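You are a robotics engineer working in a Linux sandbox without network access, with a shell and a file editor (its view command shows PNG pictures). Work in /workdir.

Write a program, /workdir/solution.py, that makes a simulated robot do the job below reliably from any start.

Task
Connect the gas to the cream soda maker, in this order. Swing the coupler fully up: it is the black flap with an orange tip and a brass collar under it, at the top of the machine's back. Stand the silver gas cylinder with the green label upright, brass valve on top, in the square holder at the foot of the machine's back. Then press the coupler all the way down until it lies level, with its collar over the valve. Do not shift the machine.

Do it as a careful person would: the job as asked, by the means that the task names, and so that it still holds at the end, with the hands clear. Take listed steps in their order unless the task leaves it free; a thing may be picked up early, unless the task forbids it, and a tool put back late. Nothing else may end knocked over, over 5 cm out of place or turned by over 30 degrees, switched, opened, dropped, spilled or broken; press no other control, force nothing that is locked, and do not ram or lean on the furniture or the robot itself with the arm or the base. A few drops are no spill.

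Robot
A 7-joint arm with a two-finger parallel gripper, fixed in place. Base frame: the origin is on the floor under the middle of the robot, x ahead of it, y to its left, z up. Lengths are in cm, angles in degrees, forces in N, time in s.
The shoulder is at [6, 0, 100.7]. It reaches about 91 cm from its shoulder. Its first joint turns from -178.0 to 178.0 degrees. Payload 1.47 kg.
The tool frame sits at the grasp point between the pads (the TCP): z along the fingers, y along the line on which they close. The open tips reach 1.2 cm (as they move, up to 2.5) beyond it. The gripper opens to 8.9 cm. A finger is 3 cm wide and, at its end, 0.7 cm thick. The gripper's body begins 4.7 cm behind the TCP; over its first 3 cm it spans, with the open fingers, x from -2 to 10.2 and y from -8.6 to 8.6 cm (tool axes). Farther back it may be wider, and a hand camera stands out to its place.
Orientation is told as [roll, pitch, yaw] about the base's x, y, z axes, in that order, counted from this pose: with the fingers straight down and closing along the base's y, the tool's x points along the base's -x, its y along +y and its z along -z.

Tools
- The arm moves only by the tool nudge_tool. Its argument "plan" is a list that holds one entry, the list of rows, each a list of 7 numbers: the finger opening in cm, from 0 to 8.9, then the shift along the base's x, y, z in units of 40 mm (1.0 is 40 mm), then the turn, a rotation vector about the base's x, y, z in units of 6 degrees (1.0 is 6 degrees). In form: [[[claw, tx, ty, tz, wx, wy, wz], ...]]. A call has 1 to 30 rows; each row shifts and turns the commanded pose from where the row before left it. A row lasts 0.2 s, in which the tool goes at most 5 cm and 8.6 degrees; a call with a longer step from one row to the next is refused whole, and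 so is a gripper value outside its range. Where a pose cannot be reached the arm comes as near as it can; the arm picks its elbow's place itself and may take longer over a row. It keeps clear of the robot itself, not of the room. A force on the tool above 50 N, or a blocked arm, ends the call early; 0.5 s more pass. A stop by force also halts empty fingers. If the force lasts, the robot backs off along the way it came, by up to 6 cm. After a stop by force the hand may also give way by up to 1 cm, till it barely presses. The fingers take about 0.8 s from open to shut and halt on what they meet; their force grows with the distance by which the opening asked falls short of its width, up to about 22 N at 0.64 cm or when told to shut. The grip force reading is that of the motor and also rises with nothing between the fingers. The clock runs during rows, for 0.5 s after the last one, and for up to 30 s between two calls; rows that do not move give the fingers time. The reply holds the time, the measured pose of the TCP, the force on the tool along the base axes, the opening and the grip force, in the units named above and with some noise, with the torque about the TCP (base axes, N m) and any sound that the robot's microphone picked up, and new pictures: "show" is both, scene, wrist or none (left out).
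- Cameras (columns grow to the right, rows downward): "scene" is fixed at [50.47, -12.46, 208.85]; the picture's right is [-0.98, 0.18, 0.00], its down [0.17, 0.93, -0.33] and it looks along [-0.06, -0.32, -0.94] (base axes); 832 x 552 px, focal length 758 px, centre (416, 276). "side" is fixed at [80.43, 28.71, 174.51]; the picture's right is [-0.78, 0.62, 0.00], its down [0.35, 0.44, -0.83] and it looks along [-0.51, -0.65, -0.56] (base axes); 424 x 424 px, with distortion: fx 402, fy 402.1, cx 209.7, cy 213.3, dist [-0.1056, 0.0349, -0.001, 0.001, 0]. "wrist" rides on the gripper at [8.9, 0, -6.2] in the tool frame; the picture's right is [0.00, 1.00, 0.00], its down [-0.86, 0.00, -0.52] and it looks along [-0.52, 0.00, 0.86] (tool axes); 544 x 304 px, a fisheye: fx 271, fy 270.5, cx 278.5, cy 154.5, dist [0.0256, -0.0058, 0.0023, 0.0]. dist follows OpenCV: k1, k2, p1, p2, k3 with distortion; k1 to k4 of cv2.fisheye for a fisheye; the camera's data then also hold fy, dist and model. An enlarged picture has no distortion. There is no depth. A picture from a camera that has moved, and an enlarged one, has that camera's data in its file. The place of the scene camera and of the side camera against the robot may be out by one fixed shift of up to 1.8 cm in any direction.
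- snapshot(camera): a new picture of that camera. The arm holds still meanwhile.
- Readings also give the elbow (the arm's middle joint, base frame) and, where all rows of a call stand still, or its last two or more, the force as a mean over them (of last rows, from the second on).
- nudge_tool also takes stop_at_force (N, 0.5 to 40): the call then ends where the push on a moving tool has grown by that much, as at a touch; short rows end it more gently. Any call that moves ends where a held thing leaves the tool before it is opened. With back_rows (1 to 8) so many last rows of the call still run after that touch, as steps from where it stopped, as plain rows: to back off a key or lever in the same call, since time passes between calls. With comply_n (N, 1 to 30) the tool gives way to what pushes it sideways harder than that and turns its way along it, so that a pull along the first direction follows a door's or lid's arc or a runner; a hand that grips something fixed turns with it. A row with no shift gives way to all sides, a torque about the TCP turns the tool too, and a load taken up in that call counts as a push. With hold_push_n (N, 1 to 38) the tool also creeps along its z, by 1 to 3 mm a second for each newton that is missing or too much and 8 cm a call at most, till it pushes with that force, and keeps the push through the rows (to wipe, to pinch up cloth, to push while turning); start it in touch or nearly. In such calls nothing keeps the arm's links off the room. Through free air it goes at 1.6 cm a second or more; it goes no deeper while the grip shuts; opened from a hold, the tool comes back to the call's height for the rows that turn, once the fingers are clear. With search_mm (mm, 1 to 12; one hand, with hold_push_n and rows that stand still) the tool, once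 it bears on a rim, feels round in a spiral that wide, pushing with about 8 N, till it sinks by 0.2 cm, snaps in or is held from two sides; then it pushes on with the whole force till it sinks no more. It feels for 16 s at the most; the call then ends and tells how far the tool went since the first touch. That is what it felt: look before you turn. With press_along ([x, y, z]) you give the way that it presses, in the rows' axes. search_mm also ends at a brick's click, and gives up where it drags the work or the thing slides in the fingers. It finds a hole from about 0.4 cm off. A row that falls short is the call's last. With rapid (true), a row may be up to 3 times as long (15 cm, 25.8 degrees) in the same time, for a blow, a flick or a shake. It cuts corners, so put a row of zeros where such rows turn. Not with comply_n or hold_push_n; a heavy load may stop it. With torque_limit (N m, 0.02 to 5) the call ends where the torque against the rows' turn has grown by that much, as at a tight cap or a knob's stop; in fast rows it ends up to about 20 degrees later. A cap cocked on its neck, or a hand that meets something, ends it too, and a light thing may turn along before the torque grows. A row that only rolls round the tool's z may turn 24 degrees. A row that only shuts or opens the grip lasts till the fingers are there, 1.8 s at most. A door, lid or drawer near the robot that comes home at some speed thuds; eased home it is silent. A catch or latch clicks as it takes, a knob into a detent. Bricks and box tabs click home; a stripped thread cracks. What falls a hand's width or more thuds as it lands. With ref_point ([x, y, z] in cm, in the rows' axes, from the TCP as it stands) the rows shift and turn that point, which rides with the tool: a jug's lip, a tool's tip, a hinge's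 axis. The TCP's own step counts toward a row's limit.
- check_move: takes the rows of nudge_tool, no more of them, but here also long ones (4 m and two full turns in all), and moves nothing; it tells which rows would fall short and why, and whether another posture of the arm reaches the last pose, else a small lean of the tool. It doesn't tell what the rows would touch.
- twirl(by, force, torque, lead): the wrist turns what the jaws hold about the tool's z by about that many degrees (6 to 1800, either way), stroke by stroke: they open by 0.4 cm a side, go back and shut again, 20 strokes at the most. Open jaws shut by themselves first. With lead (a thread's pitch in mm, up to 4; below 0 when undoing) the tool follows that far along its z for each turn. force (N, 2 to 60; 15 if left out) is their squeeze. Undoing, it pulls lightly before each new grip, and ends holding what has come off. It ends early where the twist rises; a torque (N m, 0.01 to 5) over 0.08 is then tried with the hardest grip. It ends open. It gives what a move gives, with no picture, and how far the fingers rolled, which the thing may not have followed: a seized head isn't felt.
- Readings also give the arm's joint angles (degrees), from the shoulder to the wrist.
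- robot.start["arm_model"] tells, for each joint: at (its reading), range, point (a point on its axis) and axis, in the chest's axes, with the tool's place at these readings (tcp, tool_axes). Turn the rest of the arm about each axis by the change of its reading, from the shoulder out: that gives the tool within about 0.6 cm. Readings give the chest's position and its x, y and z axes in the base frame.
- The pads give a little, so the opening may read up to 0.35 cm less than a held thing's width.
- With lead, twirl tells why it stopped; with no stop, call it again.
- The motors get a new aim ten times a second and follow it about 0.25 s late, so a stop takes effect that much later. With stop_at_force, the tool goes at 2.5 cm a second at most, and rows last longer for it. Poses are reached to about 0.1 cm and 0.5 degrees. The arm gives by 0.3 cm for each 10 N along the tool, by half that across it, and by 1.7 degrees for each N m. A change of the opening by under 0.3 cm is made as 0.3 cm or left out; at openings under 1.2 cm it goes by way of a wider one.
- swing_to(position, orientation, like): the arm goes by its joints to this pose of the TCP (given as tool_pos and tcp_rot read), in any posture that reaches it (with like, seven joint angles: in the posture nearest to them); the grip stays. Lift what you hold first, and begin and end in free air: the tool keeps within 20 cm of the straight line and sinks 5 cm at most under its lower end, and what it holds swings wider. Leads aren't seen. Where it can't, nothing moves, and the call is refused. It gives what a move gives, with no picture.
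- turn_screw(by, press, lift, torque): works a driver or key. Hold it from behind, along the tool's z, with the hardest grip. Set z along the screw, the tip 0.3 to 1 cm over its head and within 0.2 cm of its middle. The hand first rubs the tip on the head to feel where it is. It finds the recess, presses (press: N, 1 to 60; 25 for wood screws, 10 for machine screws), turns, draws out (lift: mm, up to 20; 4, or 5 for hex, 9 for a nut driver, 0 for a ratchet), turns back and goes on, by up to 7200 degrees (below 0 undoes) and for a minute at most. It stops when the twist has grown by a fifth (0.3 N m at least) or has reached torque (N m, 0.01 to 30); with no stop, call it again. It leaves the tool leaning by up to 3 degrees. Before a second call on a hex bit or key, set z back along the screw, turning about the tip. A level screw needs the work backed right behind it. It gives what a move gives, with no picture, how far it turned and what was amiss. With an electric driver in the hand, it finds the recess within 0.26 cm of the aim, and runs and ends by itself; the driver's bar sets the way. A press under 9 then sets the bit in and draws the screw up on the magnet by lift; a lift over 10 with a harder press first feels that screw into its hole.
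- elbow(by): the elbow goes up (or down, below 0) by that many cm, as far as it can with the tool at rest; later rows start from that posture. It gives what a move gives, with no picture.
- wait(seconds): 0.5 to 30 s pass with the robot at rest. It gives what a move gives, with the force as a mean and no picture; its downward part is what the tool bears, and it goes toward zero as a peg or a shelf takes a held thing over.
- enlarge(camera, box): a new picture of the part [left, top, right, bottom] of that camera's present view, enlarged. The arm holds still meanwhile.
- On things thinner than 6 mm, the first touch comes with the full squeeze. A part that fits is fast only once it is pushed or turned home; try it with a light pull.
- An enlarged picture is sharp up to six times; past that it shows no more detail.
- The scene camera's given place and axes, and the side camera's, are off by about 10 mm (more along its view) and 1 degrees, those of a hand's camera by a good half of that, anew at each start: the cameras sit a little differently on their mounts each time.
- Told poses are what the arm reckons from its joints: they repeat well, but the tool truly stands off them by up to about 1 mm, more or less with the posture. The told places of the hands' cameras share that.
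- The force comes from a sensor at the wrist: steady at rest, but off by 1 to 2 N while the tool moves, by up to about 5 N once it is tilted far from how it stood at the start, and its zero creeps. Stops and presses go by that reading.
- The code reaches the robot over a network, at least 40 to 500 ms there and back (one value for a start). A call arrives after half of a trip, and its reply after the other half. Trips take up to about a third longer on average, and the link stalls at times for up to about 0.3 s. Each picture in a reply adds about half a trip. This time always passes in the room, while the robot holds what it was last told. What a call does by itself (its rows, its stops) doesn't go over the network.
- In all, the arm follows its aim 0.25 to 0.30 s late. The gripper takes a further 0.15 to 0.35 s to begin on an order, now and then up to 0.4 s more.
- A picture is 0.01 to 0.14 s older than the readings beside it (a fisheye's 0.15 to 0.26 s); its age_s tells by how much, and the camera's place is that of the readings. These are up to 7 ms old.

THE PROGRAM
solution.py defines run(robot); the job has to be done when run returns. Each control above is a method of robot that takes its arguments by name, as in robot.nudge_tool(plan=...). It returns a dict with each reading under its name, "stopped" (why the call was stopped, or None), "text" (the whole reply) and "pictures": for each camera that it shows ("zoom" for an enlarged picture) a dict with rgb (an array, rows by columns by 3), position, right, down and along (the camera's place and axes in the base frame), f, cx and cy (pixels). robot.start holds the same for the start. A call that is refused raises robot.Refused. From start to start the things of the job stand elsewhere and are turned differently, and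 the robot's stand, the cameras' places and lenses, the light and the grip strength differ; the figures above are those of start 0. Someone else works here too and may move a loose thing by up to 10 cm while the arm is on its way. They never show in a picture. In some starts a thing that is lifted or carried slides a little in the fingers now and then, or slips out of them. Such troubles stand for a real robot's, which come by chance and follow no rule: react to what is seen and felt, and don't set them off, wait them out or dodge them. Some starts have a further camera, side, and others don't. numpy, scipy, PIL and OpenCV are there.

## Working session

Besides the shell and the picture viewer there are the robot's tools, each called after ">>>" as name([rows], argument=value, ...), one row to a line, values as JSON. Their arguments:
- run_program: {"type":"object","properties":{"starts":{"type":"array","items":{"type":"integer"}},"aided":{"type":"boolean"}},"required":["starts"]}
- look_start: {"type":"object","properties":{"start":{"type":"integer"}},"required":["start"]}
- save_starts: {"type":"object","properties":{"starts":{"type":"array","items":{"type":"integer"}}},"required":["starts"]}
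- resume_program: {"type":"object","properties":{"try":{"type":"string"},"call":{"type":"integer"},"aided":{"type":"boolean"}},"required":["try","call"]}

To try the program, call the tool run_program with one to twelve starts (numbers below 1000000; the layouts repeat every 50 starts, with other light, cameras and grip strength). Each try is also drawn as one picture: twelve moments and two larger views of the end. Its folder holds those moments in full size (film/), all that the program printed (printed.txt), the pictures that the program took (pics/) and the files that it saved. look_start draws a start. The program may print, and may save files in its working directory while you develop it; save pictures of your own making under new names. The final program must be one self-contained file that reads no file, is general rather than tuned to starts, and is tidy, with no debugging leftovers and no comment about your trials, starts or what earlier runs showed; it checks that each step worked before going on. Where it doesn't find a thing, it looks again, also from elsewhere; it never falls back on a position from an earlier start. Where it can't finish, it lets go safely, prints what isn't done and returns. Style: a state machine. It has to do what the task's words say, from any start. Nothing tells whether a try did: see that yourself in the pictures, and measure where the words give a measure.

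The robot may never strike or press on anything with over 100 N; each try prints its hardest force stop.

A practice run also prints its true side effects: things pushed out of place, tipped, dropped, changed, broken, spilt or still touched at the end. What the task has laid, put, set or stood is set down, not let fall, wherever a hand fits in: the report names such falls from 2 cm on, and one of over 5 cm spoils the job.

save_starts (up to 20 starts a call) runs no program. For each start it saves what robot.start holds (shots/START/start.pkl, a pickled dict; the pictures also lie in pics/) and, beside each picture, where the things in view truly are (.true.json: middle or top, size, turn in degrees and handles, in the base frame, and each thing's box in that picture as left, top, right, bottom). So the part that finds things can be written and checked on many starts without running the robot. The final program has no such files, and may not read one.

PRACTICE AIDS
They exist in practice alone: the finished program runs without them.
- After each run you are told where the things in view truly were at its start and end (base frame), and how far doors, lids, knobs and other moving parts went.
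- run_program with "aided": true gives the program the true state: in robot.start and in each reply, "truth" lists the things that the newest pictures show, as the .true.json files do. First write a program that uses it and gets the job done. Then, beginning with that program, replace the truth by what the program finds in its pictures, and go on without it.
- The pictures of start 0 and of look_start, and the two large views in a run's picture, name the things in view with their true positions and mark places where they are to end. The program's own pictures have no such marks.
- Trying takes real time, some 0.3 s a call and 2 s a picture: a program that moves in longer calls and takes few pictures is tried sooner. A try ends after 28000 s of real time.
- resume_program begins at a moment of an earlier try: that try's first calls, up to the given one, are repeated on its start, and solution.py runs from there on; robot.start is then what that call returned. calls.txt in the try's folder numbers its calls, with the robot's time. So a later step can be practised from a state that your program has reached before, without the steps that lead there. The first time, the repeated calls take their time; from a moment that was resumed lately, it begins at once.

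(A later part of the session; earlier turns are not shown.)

```bash
cd /workdir/dev && cat src/a_geometry.py src/b_shapes.py src/c_arm.py
```

```text
"""Connects the gas cylinder to the cream soda maker.

The machine and the cylinder are found by fitting their outlines to camera pictures; the same fit
calibrates the cameras. A state machine then swings the coupler up with the closed fingers, stands
the cylinder in the holder and presses the coupler home, checking each step before the next.

Lengths are in cm, angles in degrees and forces in N. The machine frame has its origin on the table
under the middle of the holder, x along the coupler's hinge, y out of the machine's back and z up.
"""
import itertools
from collections import Counter, namedtuple
from enum import Enum, auto

import cv2
import numpy as np
from scipy.spatial.distance import cdist
from scipy.spatial.transform import Rotation

# ------------------------------------------------------------------------------------------------
# Geometry
# ------------------------------------------------------------------------------------------------

X, Y, Z = np.eye(3)


def norm(v):
    return np.linalg.norm(v, axis=-1)


def dot(a, b):
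    return np.sum(a * b, axis=-1)


def unit(v):
    return v / np.maximum(norm(v), 1e-9)[..., None]


def apply(matrix, v):
    return np.einsum("...ij,...j->...i", matrix, v)


def turn(axis, degrees=1.0):
    """Rotation matrices for the rotation vectors axis * degrees."""
    vectors = np.asarray(axis, float) * np.asarray(degrees, float)[..., None]
    matrices = Rotation.from_rotvec(vectors.reshape(-1, 3), degrees=True).as_matrix()
    return matrices.reshape(vectors.shape + (3,))


def turn_between(a, b):
    """The rotation vector that takes orientation a to orientation b."""
    return Rotation.from_matrix(b @ a.T).as_rotvec(degrees=True)


def angle_about(axis, a, b):
    """The angle about the axis that brings direction a round to direction b."""
    sine, cosine = dot(axis, np.cross(a, b)), dot(a, b) - dot(a, axis) * dot(b, axis)
    return np.degrees(np.arctan2(sine, cosine))


def tilt_of(axis):
    return float(np.degrees(np.arccos(np.clip(axis[2], -1, 1))))


def heading_of(direction):
    return float(np.degrees(np.arctan2(direction[1], direction[0])))


def wrap(degrees):
    return (degrees + 180) % 360 - 180


def grid(*ranges):
    return np.stack(np.meshgrid(*ranges, indexing="ij"), -1).reshape(-1, len(ranges))


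def basis(first, toward):
    """Axes that begin with a direction; the second one is as near to `toward` as it can be."""
    third = unit(np.cross(first, toward))
    return np.column_stack([first, np.cross(third, first), third])


def aim(heading, dip=0.0, roll=0.0):
    """Tool axes with the fingers along a heading, dipped below the level, the camera on top."""
    return turn(Z, heading) @ turn(Y, dip) @ np.column_stack([Z, -Y, X]) @ turn(Z, roll)


class Pose:
    """A place p with axes R. It maps points and other poses out of its own frame."""

    def __init__(self, p, R=np.eye(3)):
        self.p, self.R = np.asarray(p, float), R

    def __matmul__(self, other):
        return Pose(self.out(other.p), self.R @ other.R)

    def out(self, points):
        return np.asarray(points, float) @ self.R.T + self.p

    def into(self, points):
        return (np.asarray(points, float) - self.p) @ self.R

    def inverse(self):
        return Pose(-self.p @ self.R, self.R.T)

    def shifted(self, shift):
        return Pose(self.p + shift, self.R)

    def backed(self, distance):
        return self.shifted(-distance * self.R[:, 2])

    def steps_to(self, goal, step, angle):
        """Evenly spaced poses on the straight way to the goal, the goal included."""
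        shift, spin = goal.p - self.p, turn_between(self.R, goal.R)
        count = max(1, int(np.ceil(max(norm(shift) / step, norm(spin) / angle))))
        return [Pose(self.p + shift * k / count, turn(spin, k / count) @ self.R)
                for k in range(1, count + 1)]


def subdivide(corners, step, angle):
    """Closely spaced poses from the first corner through all the others."""
    steps = list(corners[:1])
    for pose in corners[1:]:
        steps += steps[-1].steps_to(pose, step, angle)
    return steps


# ------------------------------------------------------------------------------------------------
# Shapes of the machine, the cylinder and the hand
# ------------------------------------------------------------------------------------------------

class Edges:
    """Samples of an outline: places, directions along and across it, and whether each one shows.

    Where `sign` is set, the picture is brighter (+1) or darker (-1) on the side `across` points to.
    """

    def __init__(self, points, along, across, shown=True, sign=0.0):
        self.points, self.along, self.across = np.broadcast_arrays(points, along, across)
        self.shown = np.broadcast_to(shown, self.points.shape[:-1])
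        self.sign = np.broadcast_to(sign, self.points.shape[:-1])

    @staticmethod
    def line(start, end, across, sign=0.0):
        start, end = np.array(start, float), np.array(end, float)
        share = np.linspace(0.06, 0.94, int(norm(end - start) / 0.7))[:, None]
        return Edges(start + share * (end - start), unit(end - start), across, True, sign)

    @staticmethod
    def join(parts):
        vectors = [np.concatenate([getattr(part, name) for part in parts], -2)
                   for name in ("points", "along", "across")]
        flags = [np.concatenate([getattr(part, name) for part in parts], -1)
                 for name in ("shown", "sign")]
        return Edges(*vectors, *flags)

    @staticmethod
    def stack(parts):
        return Edges(*map(np.stack, zip(*(part.fields() for part in parts))))

    def fields(self):
        return self.points, self.along, self.across, self.shown, self.sign

    def picked(self, index):
        return Edges(*(field[index] for field in self.fields()))

    def placed(self, pose):
        return Edges(pose.out(self.points), self.along @ pose.R.T, self.across @ pose.R.T,
                     self.shown, self.sign)


class Box:
    """A box along the axes of its frame, with rounded edges."""

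    def __init__(self, low, high, radius=0.0, sign=0.0):
        self.low, self.high = np.array(low, float), np.array(high, float)
        self.radius, self.sign = radius, sign
        middle, half = (self.low + self.high) / 2, (self.high - self.low) / 2 - radius
        rows = []
        for k, first, second in itertools.product(range(3), (-1, 1), (-1, 1)):
            along, a, b = np.roll(np.eye(3), -k, axis=0) * [[1], [first], [second]]
            count = int(2 * half[k] / 0.7)
            rows += [(middle + half * (a + b + along * ((2 * i + 1) / count - 1)), along, a, b)
                     for i in range(count)]
        self.core, self.along, self.face_a, self.face_b = np.swapaxes(rows, 0, 1)

    def outline(self, eye):
        across = unit(np.cross(self.along, eye - self.core))
        across *= np.sign(dot(across, self.face_a + self.face_b))[:, None]
        shown = (dot(across, self.face_a) >= 0) & (dot(across, self.face_b) >= 0)
        return Edges(self.core + self.radius * across, self.along, across, shown, self.sign)

    def hides(self, eye, points):
        inset = 0.05 + 0.3 * self.radius
        rays = points - eye + 1e-9
        a, b = (self.low + inset - eye) / rays, (self.high - inset - eye) / rays
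        enters, leaves = np.minimum(a, b).max(-1), np.maximum(a, b).min(-1)
        return (enters < leaves) & (enters < 1) & (leaves > 0)

    def distance(self, points):
        beyond = np.maximum(self.low + self.radius - points, points - self.high + self.radius)
        return norm(np.maximum(beyond, 0)) - self.radius


class Balls:
    """A solid that is covered by balls, each given as x, y, z and radius."""

    def __init__(self, rows):
        self.rows = np.array(rows, float)
        self.centres, self.radii = self.rows[:, :3], self.rows[:, 3]

    def __add__(self, other):
        return Balls(np.vstack([self.rows, other.rows]))

    def placed(self, pose):
        return Balls(np.column_stack([pose.out(self.centres), self.radii]))

    def hides(self, eye, points):
        rays, offsets = points - eye, self.centres - eye
        depth = unit(rays) @ offsets.T
        hit = dot(offsets, offsets) - depth ** 2 < self.radii ** 2
        return (hit & (depth > 0) & (depth < norm(rays)[..., None])).any(-1)

    def distance(self, points):
        gaps = cdist(points.reshape(-1, 3), self.centres) - self.radii
        return gaps.min(1).reshape(points.shape[:-1])


class Lathe:
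    """A turned shape: pieces of wall ((height, radius) at both ends, samples) and rims."""

    def __init__(self, walls, rims):
        rows = [(h0 + s * (h1 - h0), r0 + s * (r1 - r0), (r1 - r0) / (h1 - h0), side)
                for (h0, r0), (h1, r1), count in walls
                for s in np.linspace(0.08, 0.92, count) for side in (-1, 1)]
        self.walls, self.rims = np.array(rows).T, rims

    def outline(self, eye, foot, axis):
        """The outline from the eye; foot and axis may hold many placings at once."""
        foot, axis = (v[..., None, :] for v in np.broadcast_arrays(foot, axis))
        rise = dot(eye - foot, axis)
        offset = eye - foot - rise[..., None] * axis
        near, distance = unit(offset), np.maximum(norm(offset), 1e-6)
        side = np.cross(axis, near)
        height, radius, slope, hand = self.walls
        cosine = (radius + slope * (rise - height)) / distance
        sine = hand * np.sqrt(np.maximum(1 - cosine ** 2, 0))
        out = near * cosine[..., None] + side * sine[..., None]
        parts = [Edges(foot + axis * height[:, None] + out * radius[:, None],
                       unit(axis + out * slope[:, None]), out, np.abs(cosine) < 0.95)]
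        for height, radius, facing, steepness in self.rims:
            arc = np.linspace(-1.2, 1.2, 7)[:, None]
            out = facing * (near * np.cos(arc) + side * np.sin(arc))
            parts.append(Edges(foot + axis * height + out * radius, np.cross(axis, out), out,
                               rise - height > steepness * distance))
        return Edges.join(parts)


def holder_edges():
    lines = [Edges.line((x, 4.5, 2), (x, 4.5, 12), X * np.sign(x)) for x in (-4.55, 4.55)]
    for x, y, z, sign in ((4.55, 4.5, 12, 0), (3.8, 3.75, 12, 1), (4.55, 4.5, 2, -1)):
        lines += [Edges.line((-x, -3, z), (-x, y, z), -X, sign),
                  Edges.line((x, -3, z), (x, y, z), X, sign),
                  Edges.line((-x, y, z), (x, y, z), Y, sign)]
    return Edges.join(lines)


# The worktop, and the camera mast on the robot's own stand, in the base frame.
TABLE_HEIGHT = 90.0
MAST = Balls([(-10.5, 15.5, z, 2.6) for z in range(80, 146, 3)] + [(-7, 20, 153, 10)])

# The machine's body, in the machine frame.
PLATE = Box((-6.9, -19.35, 0), (6.9, 5.4, 2), 0.6, sign=1)
COLUMN = Box((-5.47, -6.97, 0), (5.47, -3.98, 34), 1.3)
HEAD = Box((-5.5, -17.45, 29.4), (5.5, -3.95, 35), 1.95)
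NOZZLE = Box((-3.5, -19.5, 25.5), (3.5, -9, 30), 0.5)
BUTTON = Box((-2, -14.4, 34), (2, -10.4, 35.8), 0.5)
WALLS = (Box((-4.55, -4, 2), (-3.8, 4.5, 12)), Box((3.8, -4, 2), (4.55, 4.5, 12)),
         Box((-4.55, 3.75, 2), (4.55, 4.5, 12)))
HOLDER_EDGES = holder_edges()
HOLDER_FLOOR, HOLDER_RIM = 2.0, 12.0

# The arm works on its own side of the machine, and keeps out of whatever stands beyond it.
FAR_SIDE = Box((17, -70, 0), (90, 70, 45), 1.0)

# The coupler, in a frame on its hinge with y along the flap.
HINGE = np.array([0, -6.45, 35.7])
FLAP = Box((-1.95, -0.75, -0.6), (1.95, 8.97, 0.6), 0.38)
TIP = Box((-2, 8.6, -0.2), (2, 11.15, 0.65), 0.38)
COLLAR = Lathe([((-4.55, 2.45), (-1.2, 2.45), 5)], [(-4.55, 2.45, 1, -np.inf)])
COLLAR_BOX = Box((-2.45, 3.95, -4.55), (2.45, 8.85, 0), 1.2)
COLLAR_AT = np.array([0, 6.4, 0])
COUPLER_SHUT, COUPLER_OPEN = -3.0, 110.0

# The gas cylinder, from its foot up.
RADIUS, SHOULDER, NECK, LENGTH, VALVE_RADIUS = 3.0, 23.7, 27.0, 30.0, 1.06
VALVE_MIDDLE = 29.0
CYLINDER = Lathe(
    [((0, RADIUS), (12, RADIUS), 6), ((12, RADIUS), (SHOULDER, RADIUS), 12),
     ((SHOULDER, RADIUS), (NECK, 1.13), 6), ((NECK, VALVE_RADIUS), (LENGTH, VALVE_RADIUS), 4)],
    [(LENGTH, VALVE_RADIUS, -1, -np.inf), (NECK, VALVE_RADIUS, 1, -np.inf),
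     (SHOULDER, RADIUS, -1, 1.8), (0, RADIUS, 1, 0)])

# The arm, and the hand in the tool frame.
LINK_RADIUS = 7.5
WIDE_OPEN = 8.9
HAND_CAMERA = np.array([8.9, 0, -6.2])
HAND = Balls([(0, -2.2, -9.5, 4.3), (0, 2.2, -9.5, 4.3), (0, -2, -13, 4.5), (0, 2, -13, 4.5),
              (8.8, 0, -7.5, 3.2), (7, 0, -12, 3), (4.5, 0, -16, 3),
              (0, 0, -17, 5), (0, 0, -21, 5), (0, 0, -25, 5.5)])
PALM = Balls([(2, y, -5.2, 2.3) for y in (-3, -1, 1, 3)])


def fingers(opening):
    tip = 0.8 - 1.3 * (opening / WIDE_OPEN) ** 2
    rows = ((0.3, tip, 1.7), (0.8, -1.5, 1.9), (1.6, -3.6, 2.1), (1.9, -6.2, 2.4))
    return Balls([(0, side * (opening / 2 + y), z, r) for y, z, r in rows for side in (-1, 1)])


class Machine:
    """The soda maker as it stands: x, y, z, yaw and the coupler's angle."""

    def __init__(self, state):
        self.state = np.array(state, float)
        self.frame = Pose(self.state[:3], turn(Z, self.state[3]))
        self.angle = self.state[4]
        self.coupler = self.frame @ Pose(HINGE, turn(X, self.angle))
        self.solids = [(self.frame, box) for box in (PLATE, COLUMN, HEAD, NOZZLE, BUTTON, *WALLS)]
        self.solids += [(self.coupler, box) for box in (FLAP, TIP, COLLAR_BOX)]

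    def with_angle(self, angle):
        return Machine([*self.state[:4], angle])

    def body_outline(self, eye):
        eye = self.frame.into(eye)
        parts = [box.outline(eye) for box in (PLATE, COLUMN, HEAD)] + [HOLDER_EDGES]
        return Edges.join(parts).placed(self.frame)

    def coupler_outline(self, eye):
        eye = self.coupler.into(eye)
        parts = [FLAP.outline(eye), TIP.outline(eye), COLLAR.outline(eye, COLLAR_AT, Z)]
        return Edges.join(parts).placed(self.coupler)

    def outline(self, eye):
        return Edges.join([self.body_outline(eye), self.coupler_outline(eye)])

    def hides(self, eye, points):
        return np.any([box.hides(at.into(eye), at.into(points)) for at, box in self.solids], 0)

    def distance(self, points):
        solids = [*self.solids, (self.frame, FAR_SIDE)]
        return np.min([box.distance(at.into(points)) for at, box in solids], 0)


class Cylinder:
    """The gas cylinder, or rows of them: the middle of its foot and the direction to its valve."""

    def __init__(self, foot, axis=Z):
        self.foot, self.axis = np.asarray(foot, float), np.asarray(axis, float)

    @property
    def lies(self):
        return tilt_of(self.axis) > 45

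    def at(self, height):
        return self.foot + height * self.axis

    def placed(self, pose):
        return Cylinder(pose.out(self.foot), self.axis @ pose.R.T)

    def outline(self, eye):
        return CYLINDER.outline(eye, self.foot, self.axis)

    def balls(self):
        rows = [(h, RADIUS + 0.2) for h in np.linspace(2.5, SHOULDER - 0.7, 10)] + [(28.5, 1.7)]
< truncated lines 375-416 >
...ist(map(Pose, *self.forward(np.array(joints))[:2]))

    def postures(self, pose):
        """All postures that reach the pose, sampled along the angle of the last joint."""
        axis, point, shoulder = self.axes, self.points, self.shoulder
        moved = pose @ self.tool.inverse()
        last = np.arange(*self.limits[6], 2.0) - self.zero[6]
        unroll = turn(axis[6], -last)
        reach = moved.out(point[6] + unroll @ (point[4] - point[6])) - shoulder
        wrist_axes = moved.R @ unroll

        bends = np.linspace(*self.limits[3], 200) - self.zero[3]
        spans = norm(point[3] + turn(axis[3], bends) @ (point[4] - point[3]) - shoulder)
        folded = slice(None, spans.argmax(), -1)
        bend = np.interp(norm(reach), spans[folded], bends[folded])
        within = (norm(reach) < spans.max() - 0.7) & (norm(reach) > spans[-1])
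        elbow = turn(axis[3], bend)

        line = unit(reach)
        at_rest = unit(point[3] + elbow @ (point[4] - point[3]) - shoulder)
        normal = unit(np.cross(at_rest, line))
        aligned = turn(normal, angle_about(normal, at_rest, line))
        forearm, pitch_axis = aligned @ elbow @ axis[4], wrist_axes @ axis[5]
        spread = norm(np.cross(forearm, line)) * norm(np.cross(pitch_axis, line))
        cosine = -dot(forearm, line) * dot(pitch_axis, line) / np.maximum(spread, 1e-9)
        within &= np.abs(cosine) <= 1

        found = []
        for swivel_side, lean in itertools.product((-1, 1), repeat=2):
            swivel = swivel_side * np.degrees(np.arccos(np.clip(cosine, -1, 1)))
            upper = turn(line, angle_about(line, forearm, pitch_axis) + swivel) @ aligned
            wrist = np.swapaxes(upper @ elbow, 1, 2) @ wrist_axes
            fifth = angle_about(axis[4], axis[5], wrist @ axis[5])
            sixth = angle_about(axis[5], axis[4] @ wrist, axis[4])
            first = angle_about(axis[0], axis[1], lean * np.cross(axis[0], upper @ axis[2]))
            rest = turn(axis[0], -first) @ upper
            second = angle_about(axis[1], axis[2], rest @ axis[2])
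            third = angle_about(axis[2], axis[1] @ rest, axis[1])
            changes = np.column_stack([first, second, third, bend, fifth, sixth, last])
            found.append(wrap(changes + self.zero)[within])
        found = np.concatenate(found)
        return found[self.margin(found) > 3]

    def margin(self, joints):
        return np.minimum(joints - self.limits[:, 0], self.limits[:, 1] - joints).min(-1)


Options = namedtuple("Options", "joints cost")
NO_OPTIONS = Options(np.zeros((0, 7)), np.zeros(0))
LONGEST_SWING = 22.0


def either(choices):
    return Options(*map(np.concatenate, zip(*choices)))


def chains(stages):
    """The cheapest chain of close postures from each option of the first stage, with its cost."""
    longest_step = 36.0
    joints, total = stages[-1]
    found = joints[:, None]
    for joints, cost in reversed(stages[:-1]):
        if len(found) == 0 or len(joints) == 0:
            return np.zeros((0, len(stages), 7)), np.zeros(0)
        step = cdist(joints, found[:, 0])
        through = np.where(step < longest_step, step * (1 + step / 40), np.inf) + total
        total = cost + through.min(1)
        found = np.concatenate([joints[:, None], found[through.argmin(1)]], 1)
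        found, total = found[np.isfinite(total)], total[np.isfinite(total)]
    return found, total


def onward(stages, surcharge=0.0):
    """Those options of the first stage from which all the later stages can be gone through."""
    found, total = chains(stages)
    return Options(found[:, 0], total + surcharge)


def swings(start, end):
    """An even turn of the joints, cut into swings so short that the robot cannot stray far."""
    count = 1 + int(np.abs(end - start).max() / LONGEST_SWING)
    return list(np.linspace(start, end, count + 1)[1:])


def connections(start, goals, reach, chance):
    """Ways from the start to the goals, the first ones first, by random trees that grow to meet."""

    def grow(tree, target):
        branch = tree[norm(np.array([branch[-1] for branch in tree]) - target).argmin()]
        tree.append([*branch, reach(branch[-1], target)])
        return tree[-1][-1]

    def shortened(way):
        if len(way) <= 2:
            return way
        skip = next(k for k in reversed(range(1, len(way)))
                    if k == 1 or reach(way[0], way[k]) is way[k])
        return [way[0], *shortened(way[skip:])]

    forth, back = [[start]], []
    for round_ in range(1200):
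        if round_ % 40 == 0 and round_ // 40 < len(goals):
            goal = goals[round_ // 40]
            back.append([goal])
            if reach(start, goal) is goal:
                yield [start, goal]
        first, second = (forth, back) if round_ % 2 else (back, forth)
        near = first[chance.integers(len(first))][-1]
        tip = grow(first, near + chance.normal(0, chance.uniform(8, 30), 7))
        if grow(second, tip) is tip:
            yield shortened(forth[-1] + back[-1][-2::-1])


class Planner:
    """Picks postures that keep clear of the room, of the robot itself and of the joints' limits.

    `hand` covers what moves with the tool; on free ways it stays `headroom` above the table.
    """

    def __init__(self, kinematics, obstacles, hand, headroom=22.0):
        self.kinematics, self.obstacles = kinematics, [MAST, *obstacles]
        self.hand, self.headroom = hand, headroom

    def gap(self, centres, radii, table_margin=0.0):
        """The least gap between each row of balls and the room."""
        gaps = [thing.distance(centres) for thing in self.obstacles]
        gaps.append(centres[..., 2] - TABLE_HEIGHT - table_margin)
        return (np.min(gaps, 0) - radii).min(-1)

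    def hand_gap(self, pose):
        return self.gap(pose.out(self.hand.centres), self.hand.radii)

    def arm_gaps(self, hand_centres, points):
        """The least gap between the arm and the room, or between the arm and the hand."""
        links = link_centres(points)
        trunk = np.concatenate([points[:, 1:2], points[:, 1:2] - 12 * Z, links[:, :3]], 1)
        to_hand = norm(hand_centres[..., None, :] - trunk[:, None]).min(-1) - self.hand.radii
        return np.minimum(self.gap(links, LINK_RADIUS, 2.5), to_hand.min(-1) - LINK_RADIUS)

    def options(self, pose):
        """Clear postures at a pose; the cost favours a high elbow and room everywhere."""
        hand_gap = self.hand_gap(pose)
        joints = self.kinematics.postures(pose) if hand_gap > 0.8 else ()
        if len(joints) == 0:
            return NO_OPTIONS
        points = self.kinematics.forward(joints)[2]
        gaps = np.minimum(self.arm_gaps(pose.out(self.hand.centres), points), hand_gap)
        elbow_rise = points[:, 3, 2] - points[:, 1, 2]
        from_wrist_lock = np.hypot(0.4 * (np.abs(joints[:, 4]) - 90), joints[:, 5] + 10)
        shortfalls = (0.5 * (30 - elbow_rise), 4 * (24 - elbow_rise), 3 * (5 - gaps),
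                      50 - joints[:, 3], 25 - self.kinematics.margin(joints), 22 - from_wrist_lock)
        return Options(joints[gaps > 0], np.maximum(shortfalls, 0).sum(0)[gaps > 0])

    def among(self, poses):
        return either(map(self.options, poses))

    def along(self, corners):
        return [self.options(pose) for pose in subdivide(corners, 3.0, 8.0)]

    def room(self, joints):
        """For each posture: the tool's place; the hand's gap, the arm's gap, the hand's height."""
        places, axes, points = self.kinematics.forward(joints)
        hand = places[:, None] + self.hand.centres @ np.swapaxes(axes, 1, 2)
        height = (hand[..., 2] - self.hand.radii).min(1) - TABLE_HEIGHT
        gaps = self.gap(hand, self.hand.radii), self.arm_gaps(hand, points)
        return places, np.column_stack([*gaps, height])

    def corridor(self, ends, widening=0.0):
        """A rule that tells how far the joints may turn evenly from one posture toward another.

        It asks for as much room as there is at the ends, and for more with the distance from them.
        """
        end_places, end_room = self.room(ends)
        lines = np.linspace(end_places[0], end_places[1:], 15).reshape(-1, 3)
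        least_margin = min(self.kinematics.margin(ends).min(), 3) - 0.1

        def reach(start, target):
            joints = np.linspace(start, target, 3 + int(norm(target - start) / 4))
            places, room = self.room(joints)
            away = cdist(places, end_places)
            eased = end_room + widening * np.dstack([away, cdist(joints, ends) / 6, 0 * away])
            needed = np.minimum(eased.min(1), (6.5, 2.5, self.headroom)) - (0.7, 0.5, 2.0)
            clear = (room >= needed).all(1) & (cdist(places, lines).min(1) < 25)
            clear &= self.kinematics.margin(joints) >= least_margin
            return target if clear[1:].all() else joints[max(clear[1:].argmin() - 1, 0)]

        return reach

    def free_way(self, start, goals, chance, shunned):
        """Postures that lead from `start` to one of the cheaper goals, by no shunned posture."""
        picked = []
        for goal in goals.joints[np.argsort(goals.cost + 0.7 * norm(goals.joints - start))]:
            if len(picked) < 16 and all(norm(goal - other) > 35 for other in picked + shunned):
                picked.append(goal)
        if not picked:
            raise Setback("the place is out of the arm's reach")
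        reach = self.corridor(np.array([start, *picked]), widening=0.15)
        for corners in connections(start, picked, reach, chance):
            way = [joints for a, b in zip(corners, corners[1:]) for joints in swings(a, b)]
            if not shunned or cdist(way, shunned).min() > 15:
                return way
        raise Setback("there is no clear way for the arm")

    def stride(self, chain):
        """How far along the chain one even turn of the joints may go and keep the tool on it."""
        poses = self.kinematics.poses(chain)
        near = np.flatnonzero(np.abs(chain - chain[0]).max(1) < LONGEST_SWING)
        for last in range(near[-1], 1, -1):
            places, axes, _ = self.kinematics.forward(np.linspace(chain[0], chain[last], 12))
            line = subdivide(poses[:last + 1], 0.5, 1.5)
            off = np.hypot(cdist(places, [pose.p for pose in line]),
                           12 * cdist(axes.reshape(-1, 9), [pose.R.ravel() for pose in line]))
            if off.min(1).max() < 1.0:
                start, end = ends = chain[[0, last]]
                if self.corridor(ends)(start, end) is end:
                    return last
        return 1


class Arm:
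    """Moves the tool and keeps the newest readings."""

    FINGERS_DOWN = np.diag([-1.0, 1.0, -1.0])

    def __init__(self, robot):
        self.robot, self.kinematics = robot, Kinematics(robot.start)
        self.grip, self.chance = WIDE_OPEN, np.random.default_rng(0)
        self.read(robot.start)
        self.commanded, self.set_out_from = self.pose, self.joints
        self.unlucky = []         # postures from which a step went wrong

    def read(self, reply):
        axes = Rotation.from_euler("xyz", reply["tcp_rot"], degrees=True).as_matrix()
        self.pose = Pose(reply["tool_pos"], axes @ self.FINGERS_DOWN)
        self.joints = np.array(reply["joint angles"])
        self.force, self.torque = np.array(reply["force"]), np.array(reply["torque"])
        self.opening, self.stopped = reply["width"], reply["stopped"]

    def is_at(self, pose):
        return norm(self.pose.p - pose.p) < 0.8 and norm(turn_between(self.pose.R, pose.R)) < 3

    def send(self, rows, **limits):
        rows = [[float(value) for value in (self.grip, *row)] for row in rows]
        self.read(self.robot.nudge_tool(plan=[rows], **limits))

    def set_fingers(self, opening):
        if opening != self.grip:
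            self.grip = opening
            self.send([np.zeros(6)])

    def settle(self):
        self.read(self.robot.wait(seconds=0.5))

    def line(self, poses, speed, **limits):
        """Goes straight from pose to pose at a speed in cm/s; False if it did not get there."""
        steps = subdivide([self.commanded, *poses], speed / 5, min(speed / 2, 7.0))
        rows = [[*(b.p - a.p) / 4, *turn_between(a.R, b.R) / 6] for a, b in zip(steps, steps[1:])]
        for first in range(0, len(rows), 30):
            self.send(rows[first:first + 30], **limits)
            self.commanded = steps[min(first + 30, len(rows))]
            if self.stopped or not self.is_at(self.commanded):
                self.commanded = self.pose
                return False
        return True

    def move(self, poses, speed, **limits):
        if not self.line(poses, speed, **limits):
            raise Setback(f"the hand was held up ({self.stopped or 'it fell short'})")

    def swing(self, joints):
        """Turns the joints evenly to a posture; False if the robot refuses to."""
        pose, = self.kinematics.poses([joints])
        xs, ys, zs = pose.R @ self.FINGERS_DOWN
        yaw, pitch = np.arctan2(ys[0], xs[0]), np.arctan2(-zs[0], np.hypot(xs[0], ys[0]))
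        _, cosine, sine = np.cos(yaw) * ys - np.sin(yaw) * xs
        orientation = np.degrees([np.arctan2(-sine, cosine), pitch, yaw])
        try:
            self.read(self.robot.swing_to(position=pose.p.tolist(), like=joints.tolist(),
                                          orientation=orientation.tolist()))
        except self.robot.Refused:
            return False
        if self.stopped or not self.is_at(pose):
            self.commanded = self.pose
            raise Setback(f"a swing ended early ({self.stopped or 'it fell short'})")
        self.commanded = pose
        return True

    def travel(self, planner, goals):
        """Swings by any clear way to one of the goals; it plans anew where the arm departs."""
        surcharge = sum(100 * (norm(goals.joints - joints) < 50) for joints in self.unlucky)
        goals, missed = Options(goals.joints, goals.cost + surcharge), []
        for _ in range(6):
            for joints in planner.free_way(self.joints, goals, self.chance, missed):
                if not self.swing(joints) or np.abs(self.joints - joints).max() > 12:
                    missed.append(joints)
                    break
            else:
                self.set_out_from = self.joints
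                return
        raise Setback("the arm does not take the planned way")

    def follow(self, planner, stages):
        """Swings through the stages, keeping the tool close to the line through them."""
        found, _ = chains([Options(self.joints[None], 0.0), *stages])
        if len(found) == 0:
            raise Setback("the arm cannot go on from this posture")
        ahead = found[0, 1:]
        while len(ahead):
            count = planner.stride(np.vstack([self.joints, ahead]))
            if not self.swing(ahead[count - 1]):
                self.move(self.kinematics.poses(ahead[:count]), 6)
            ahead = ahead[count:]
```

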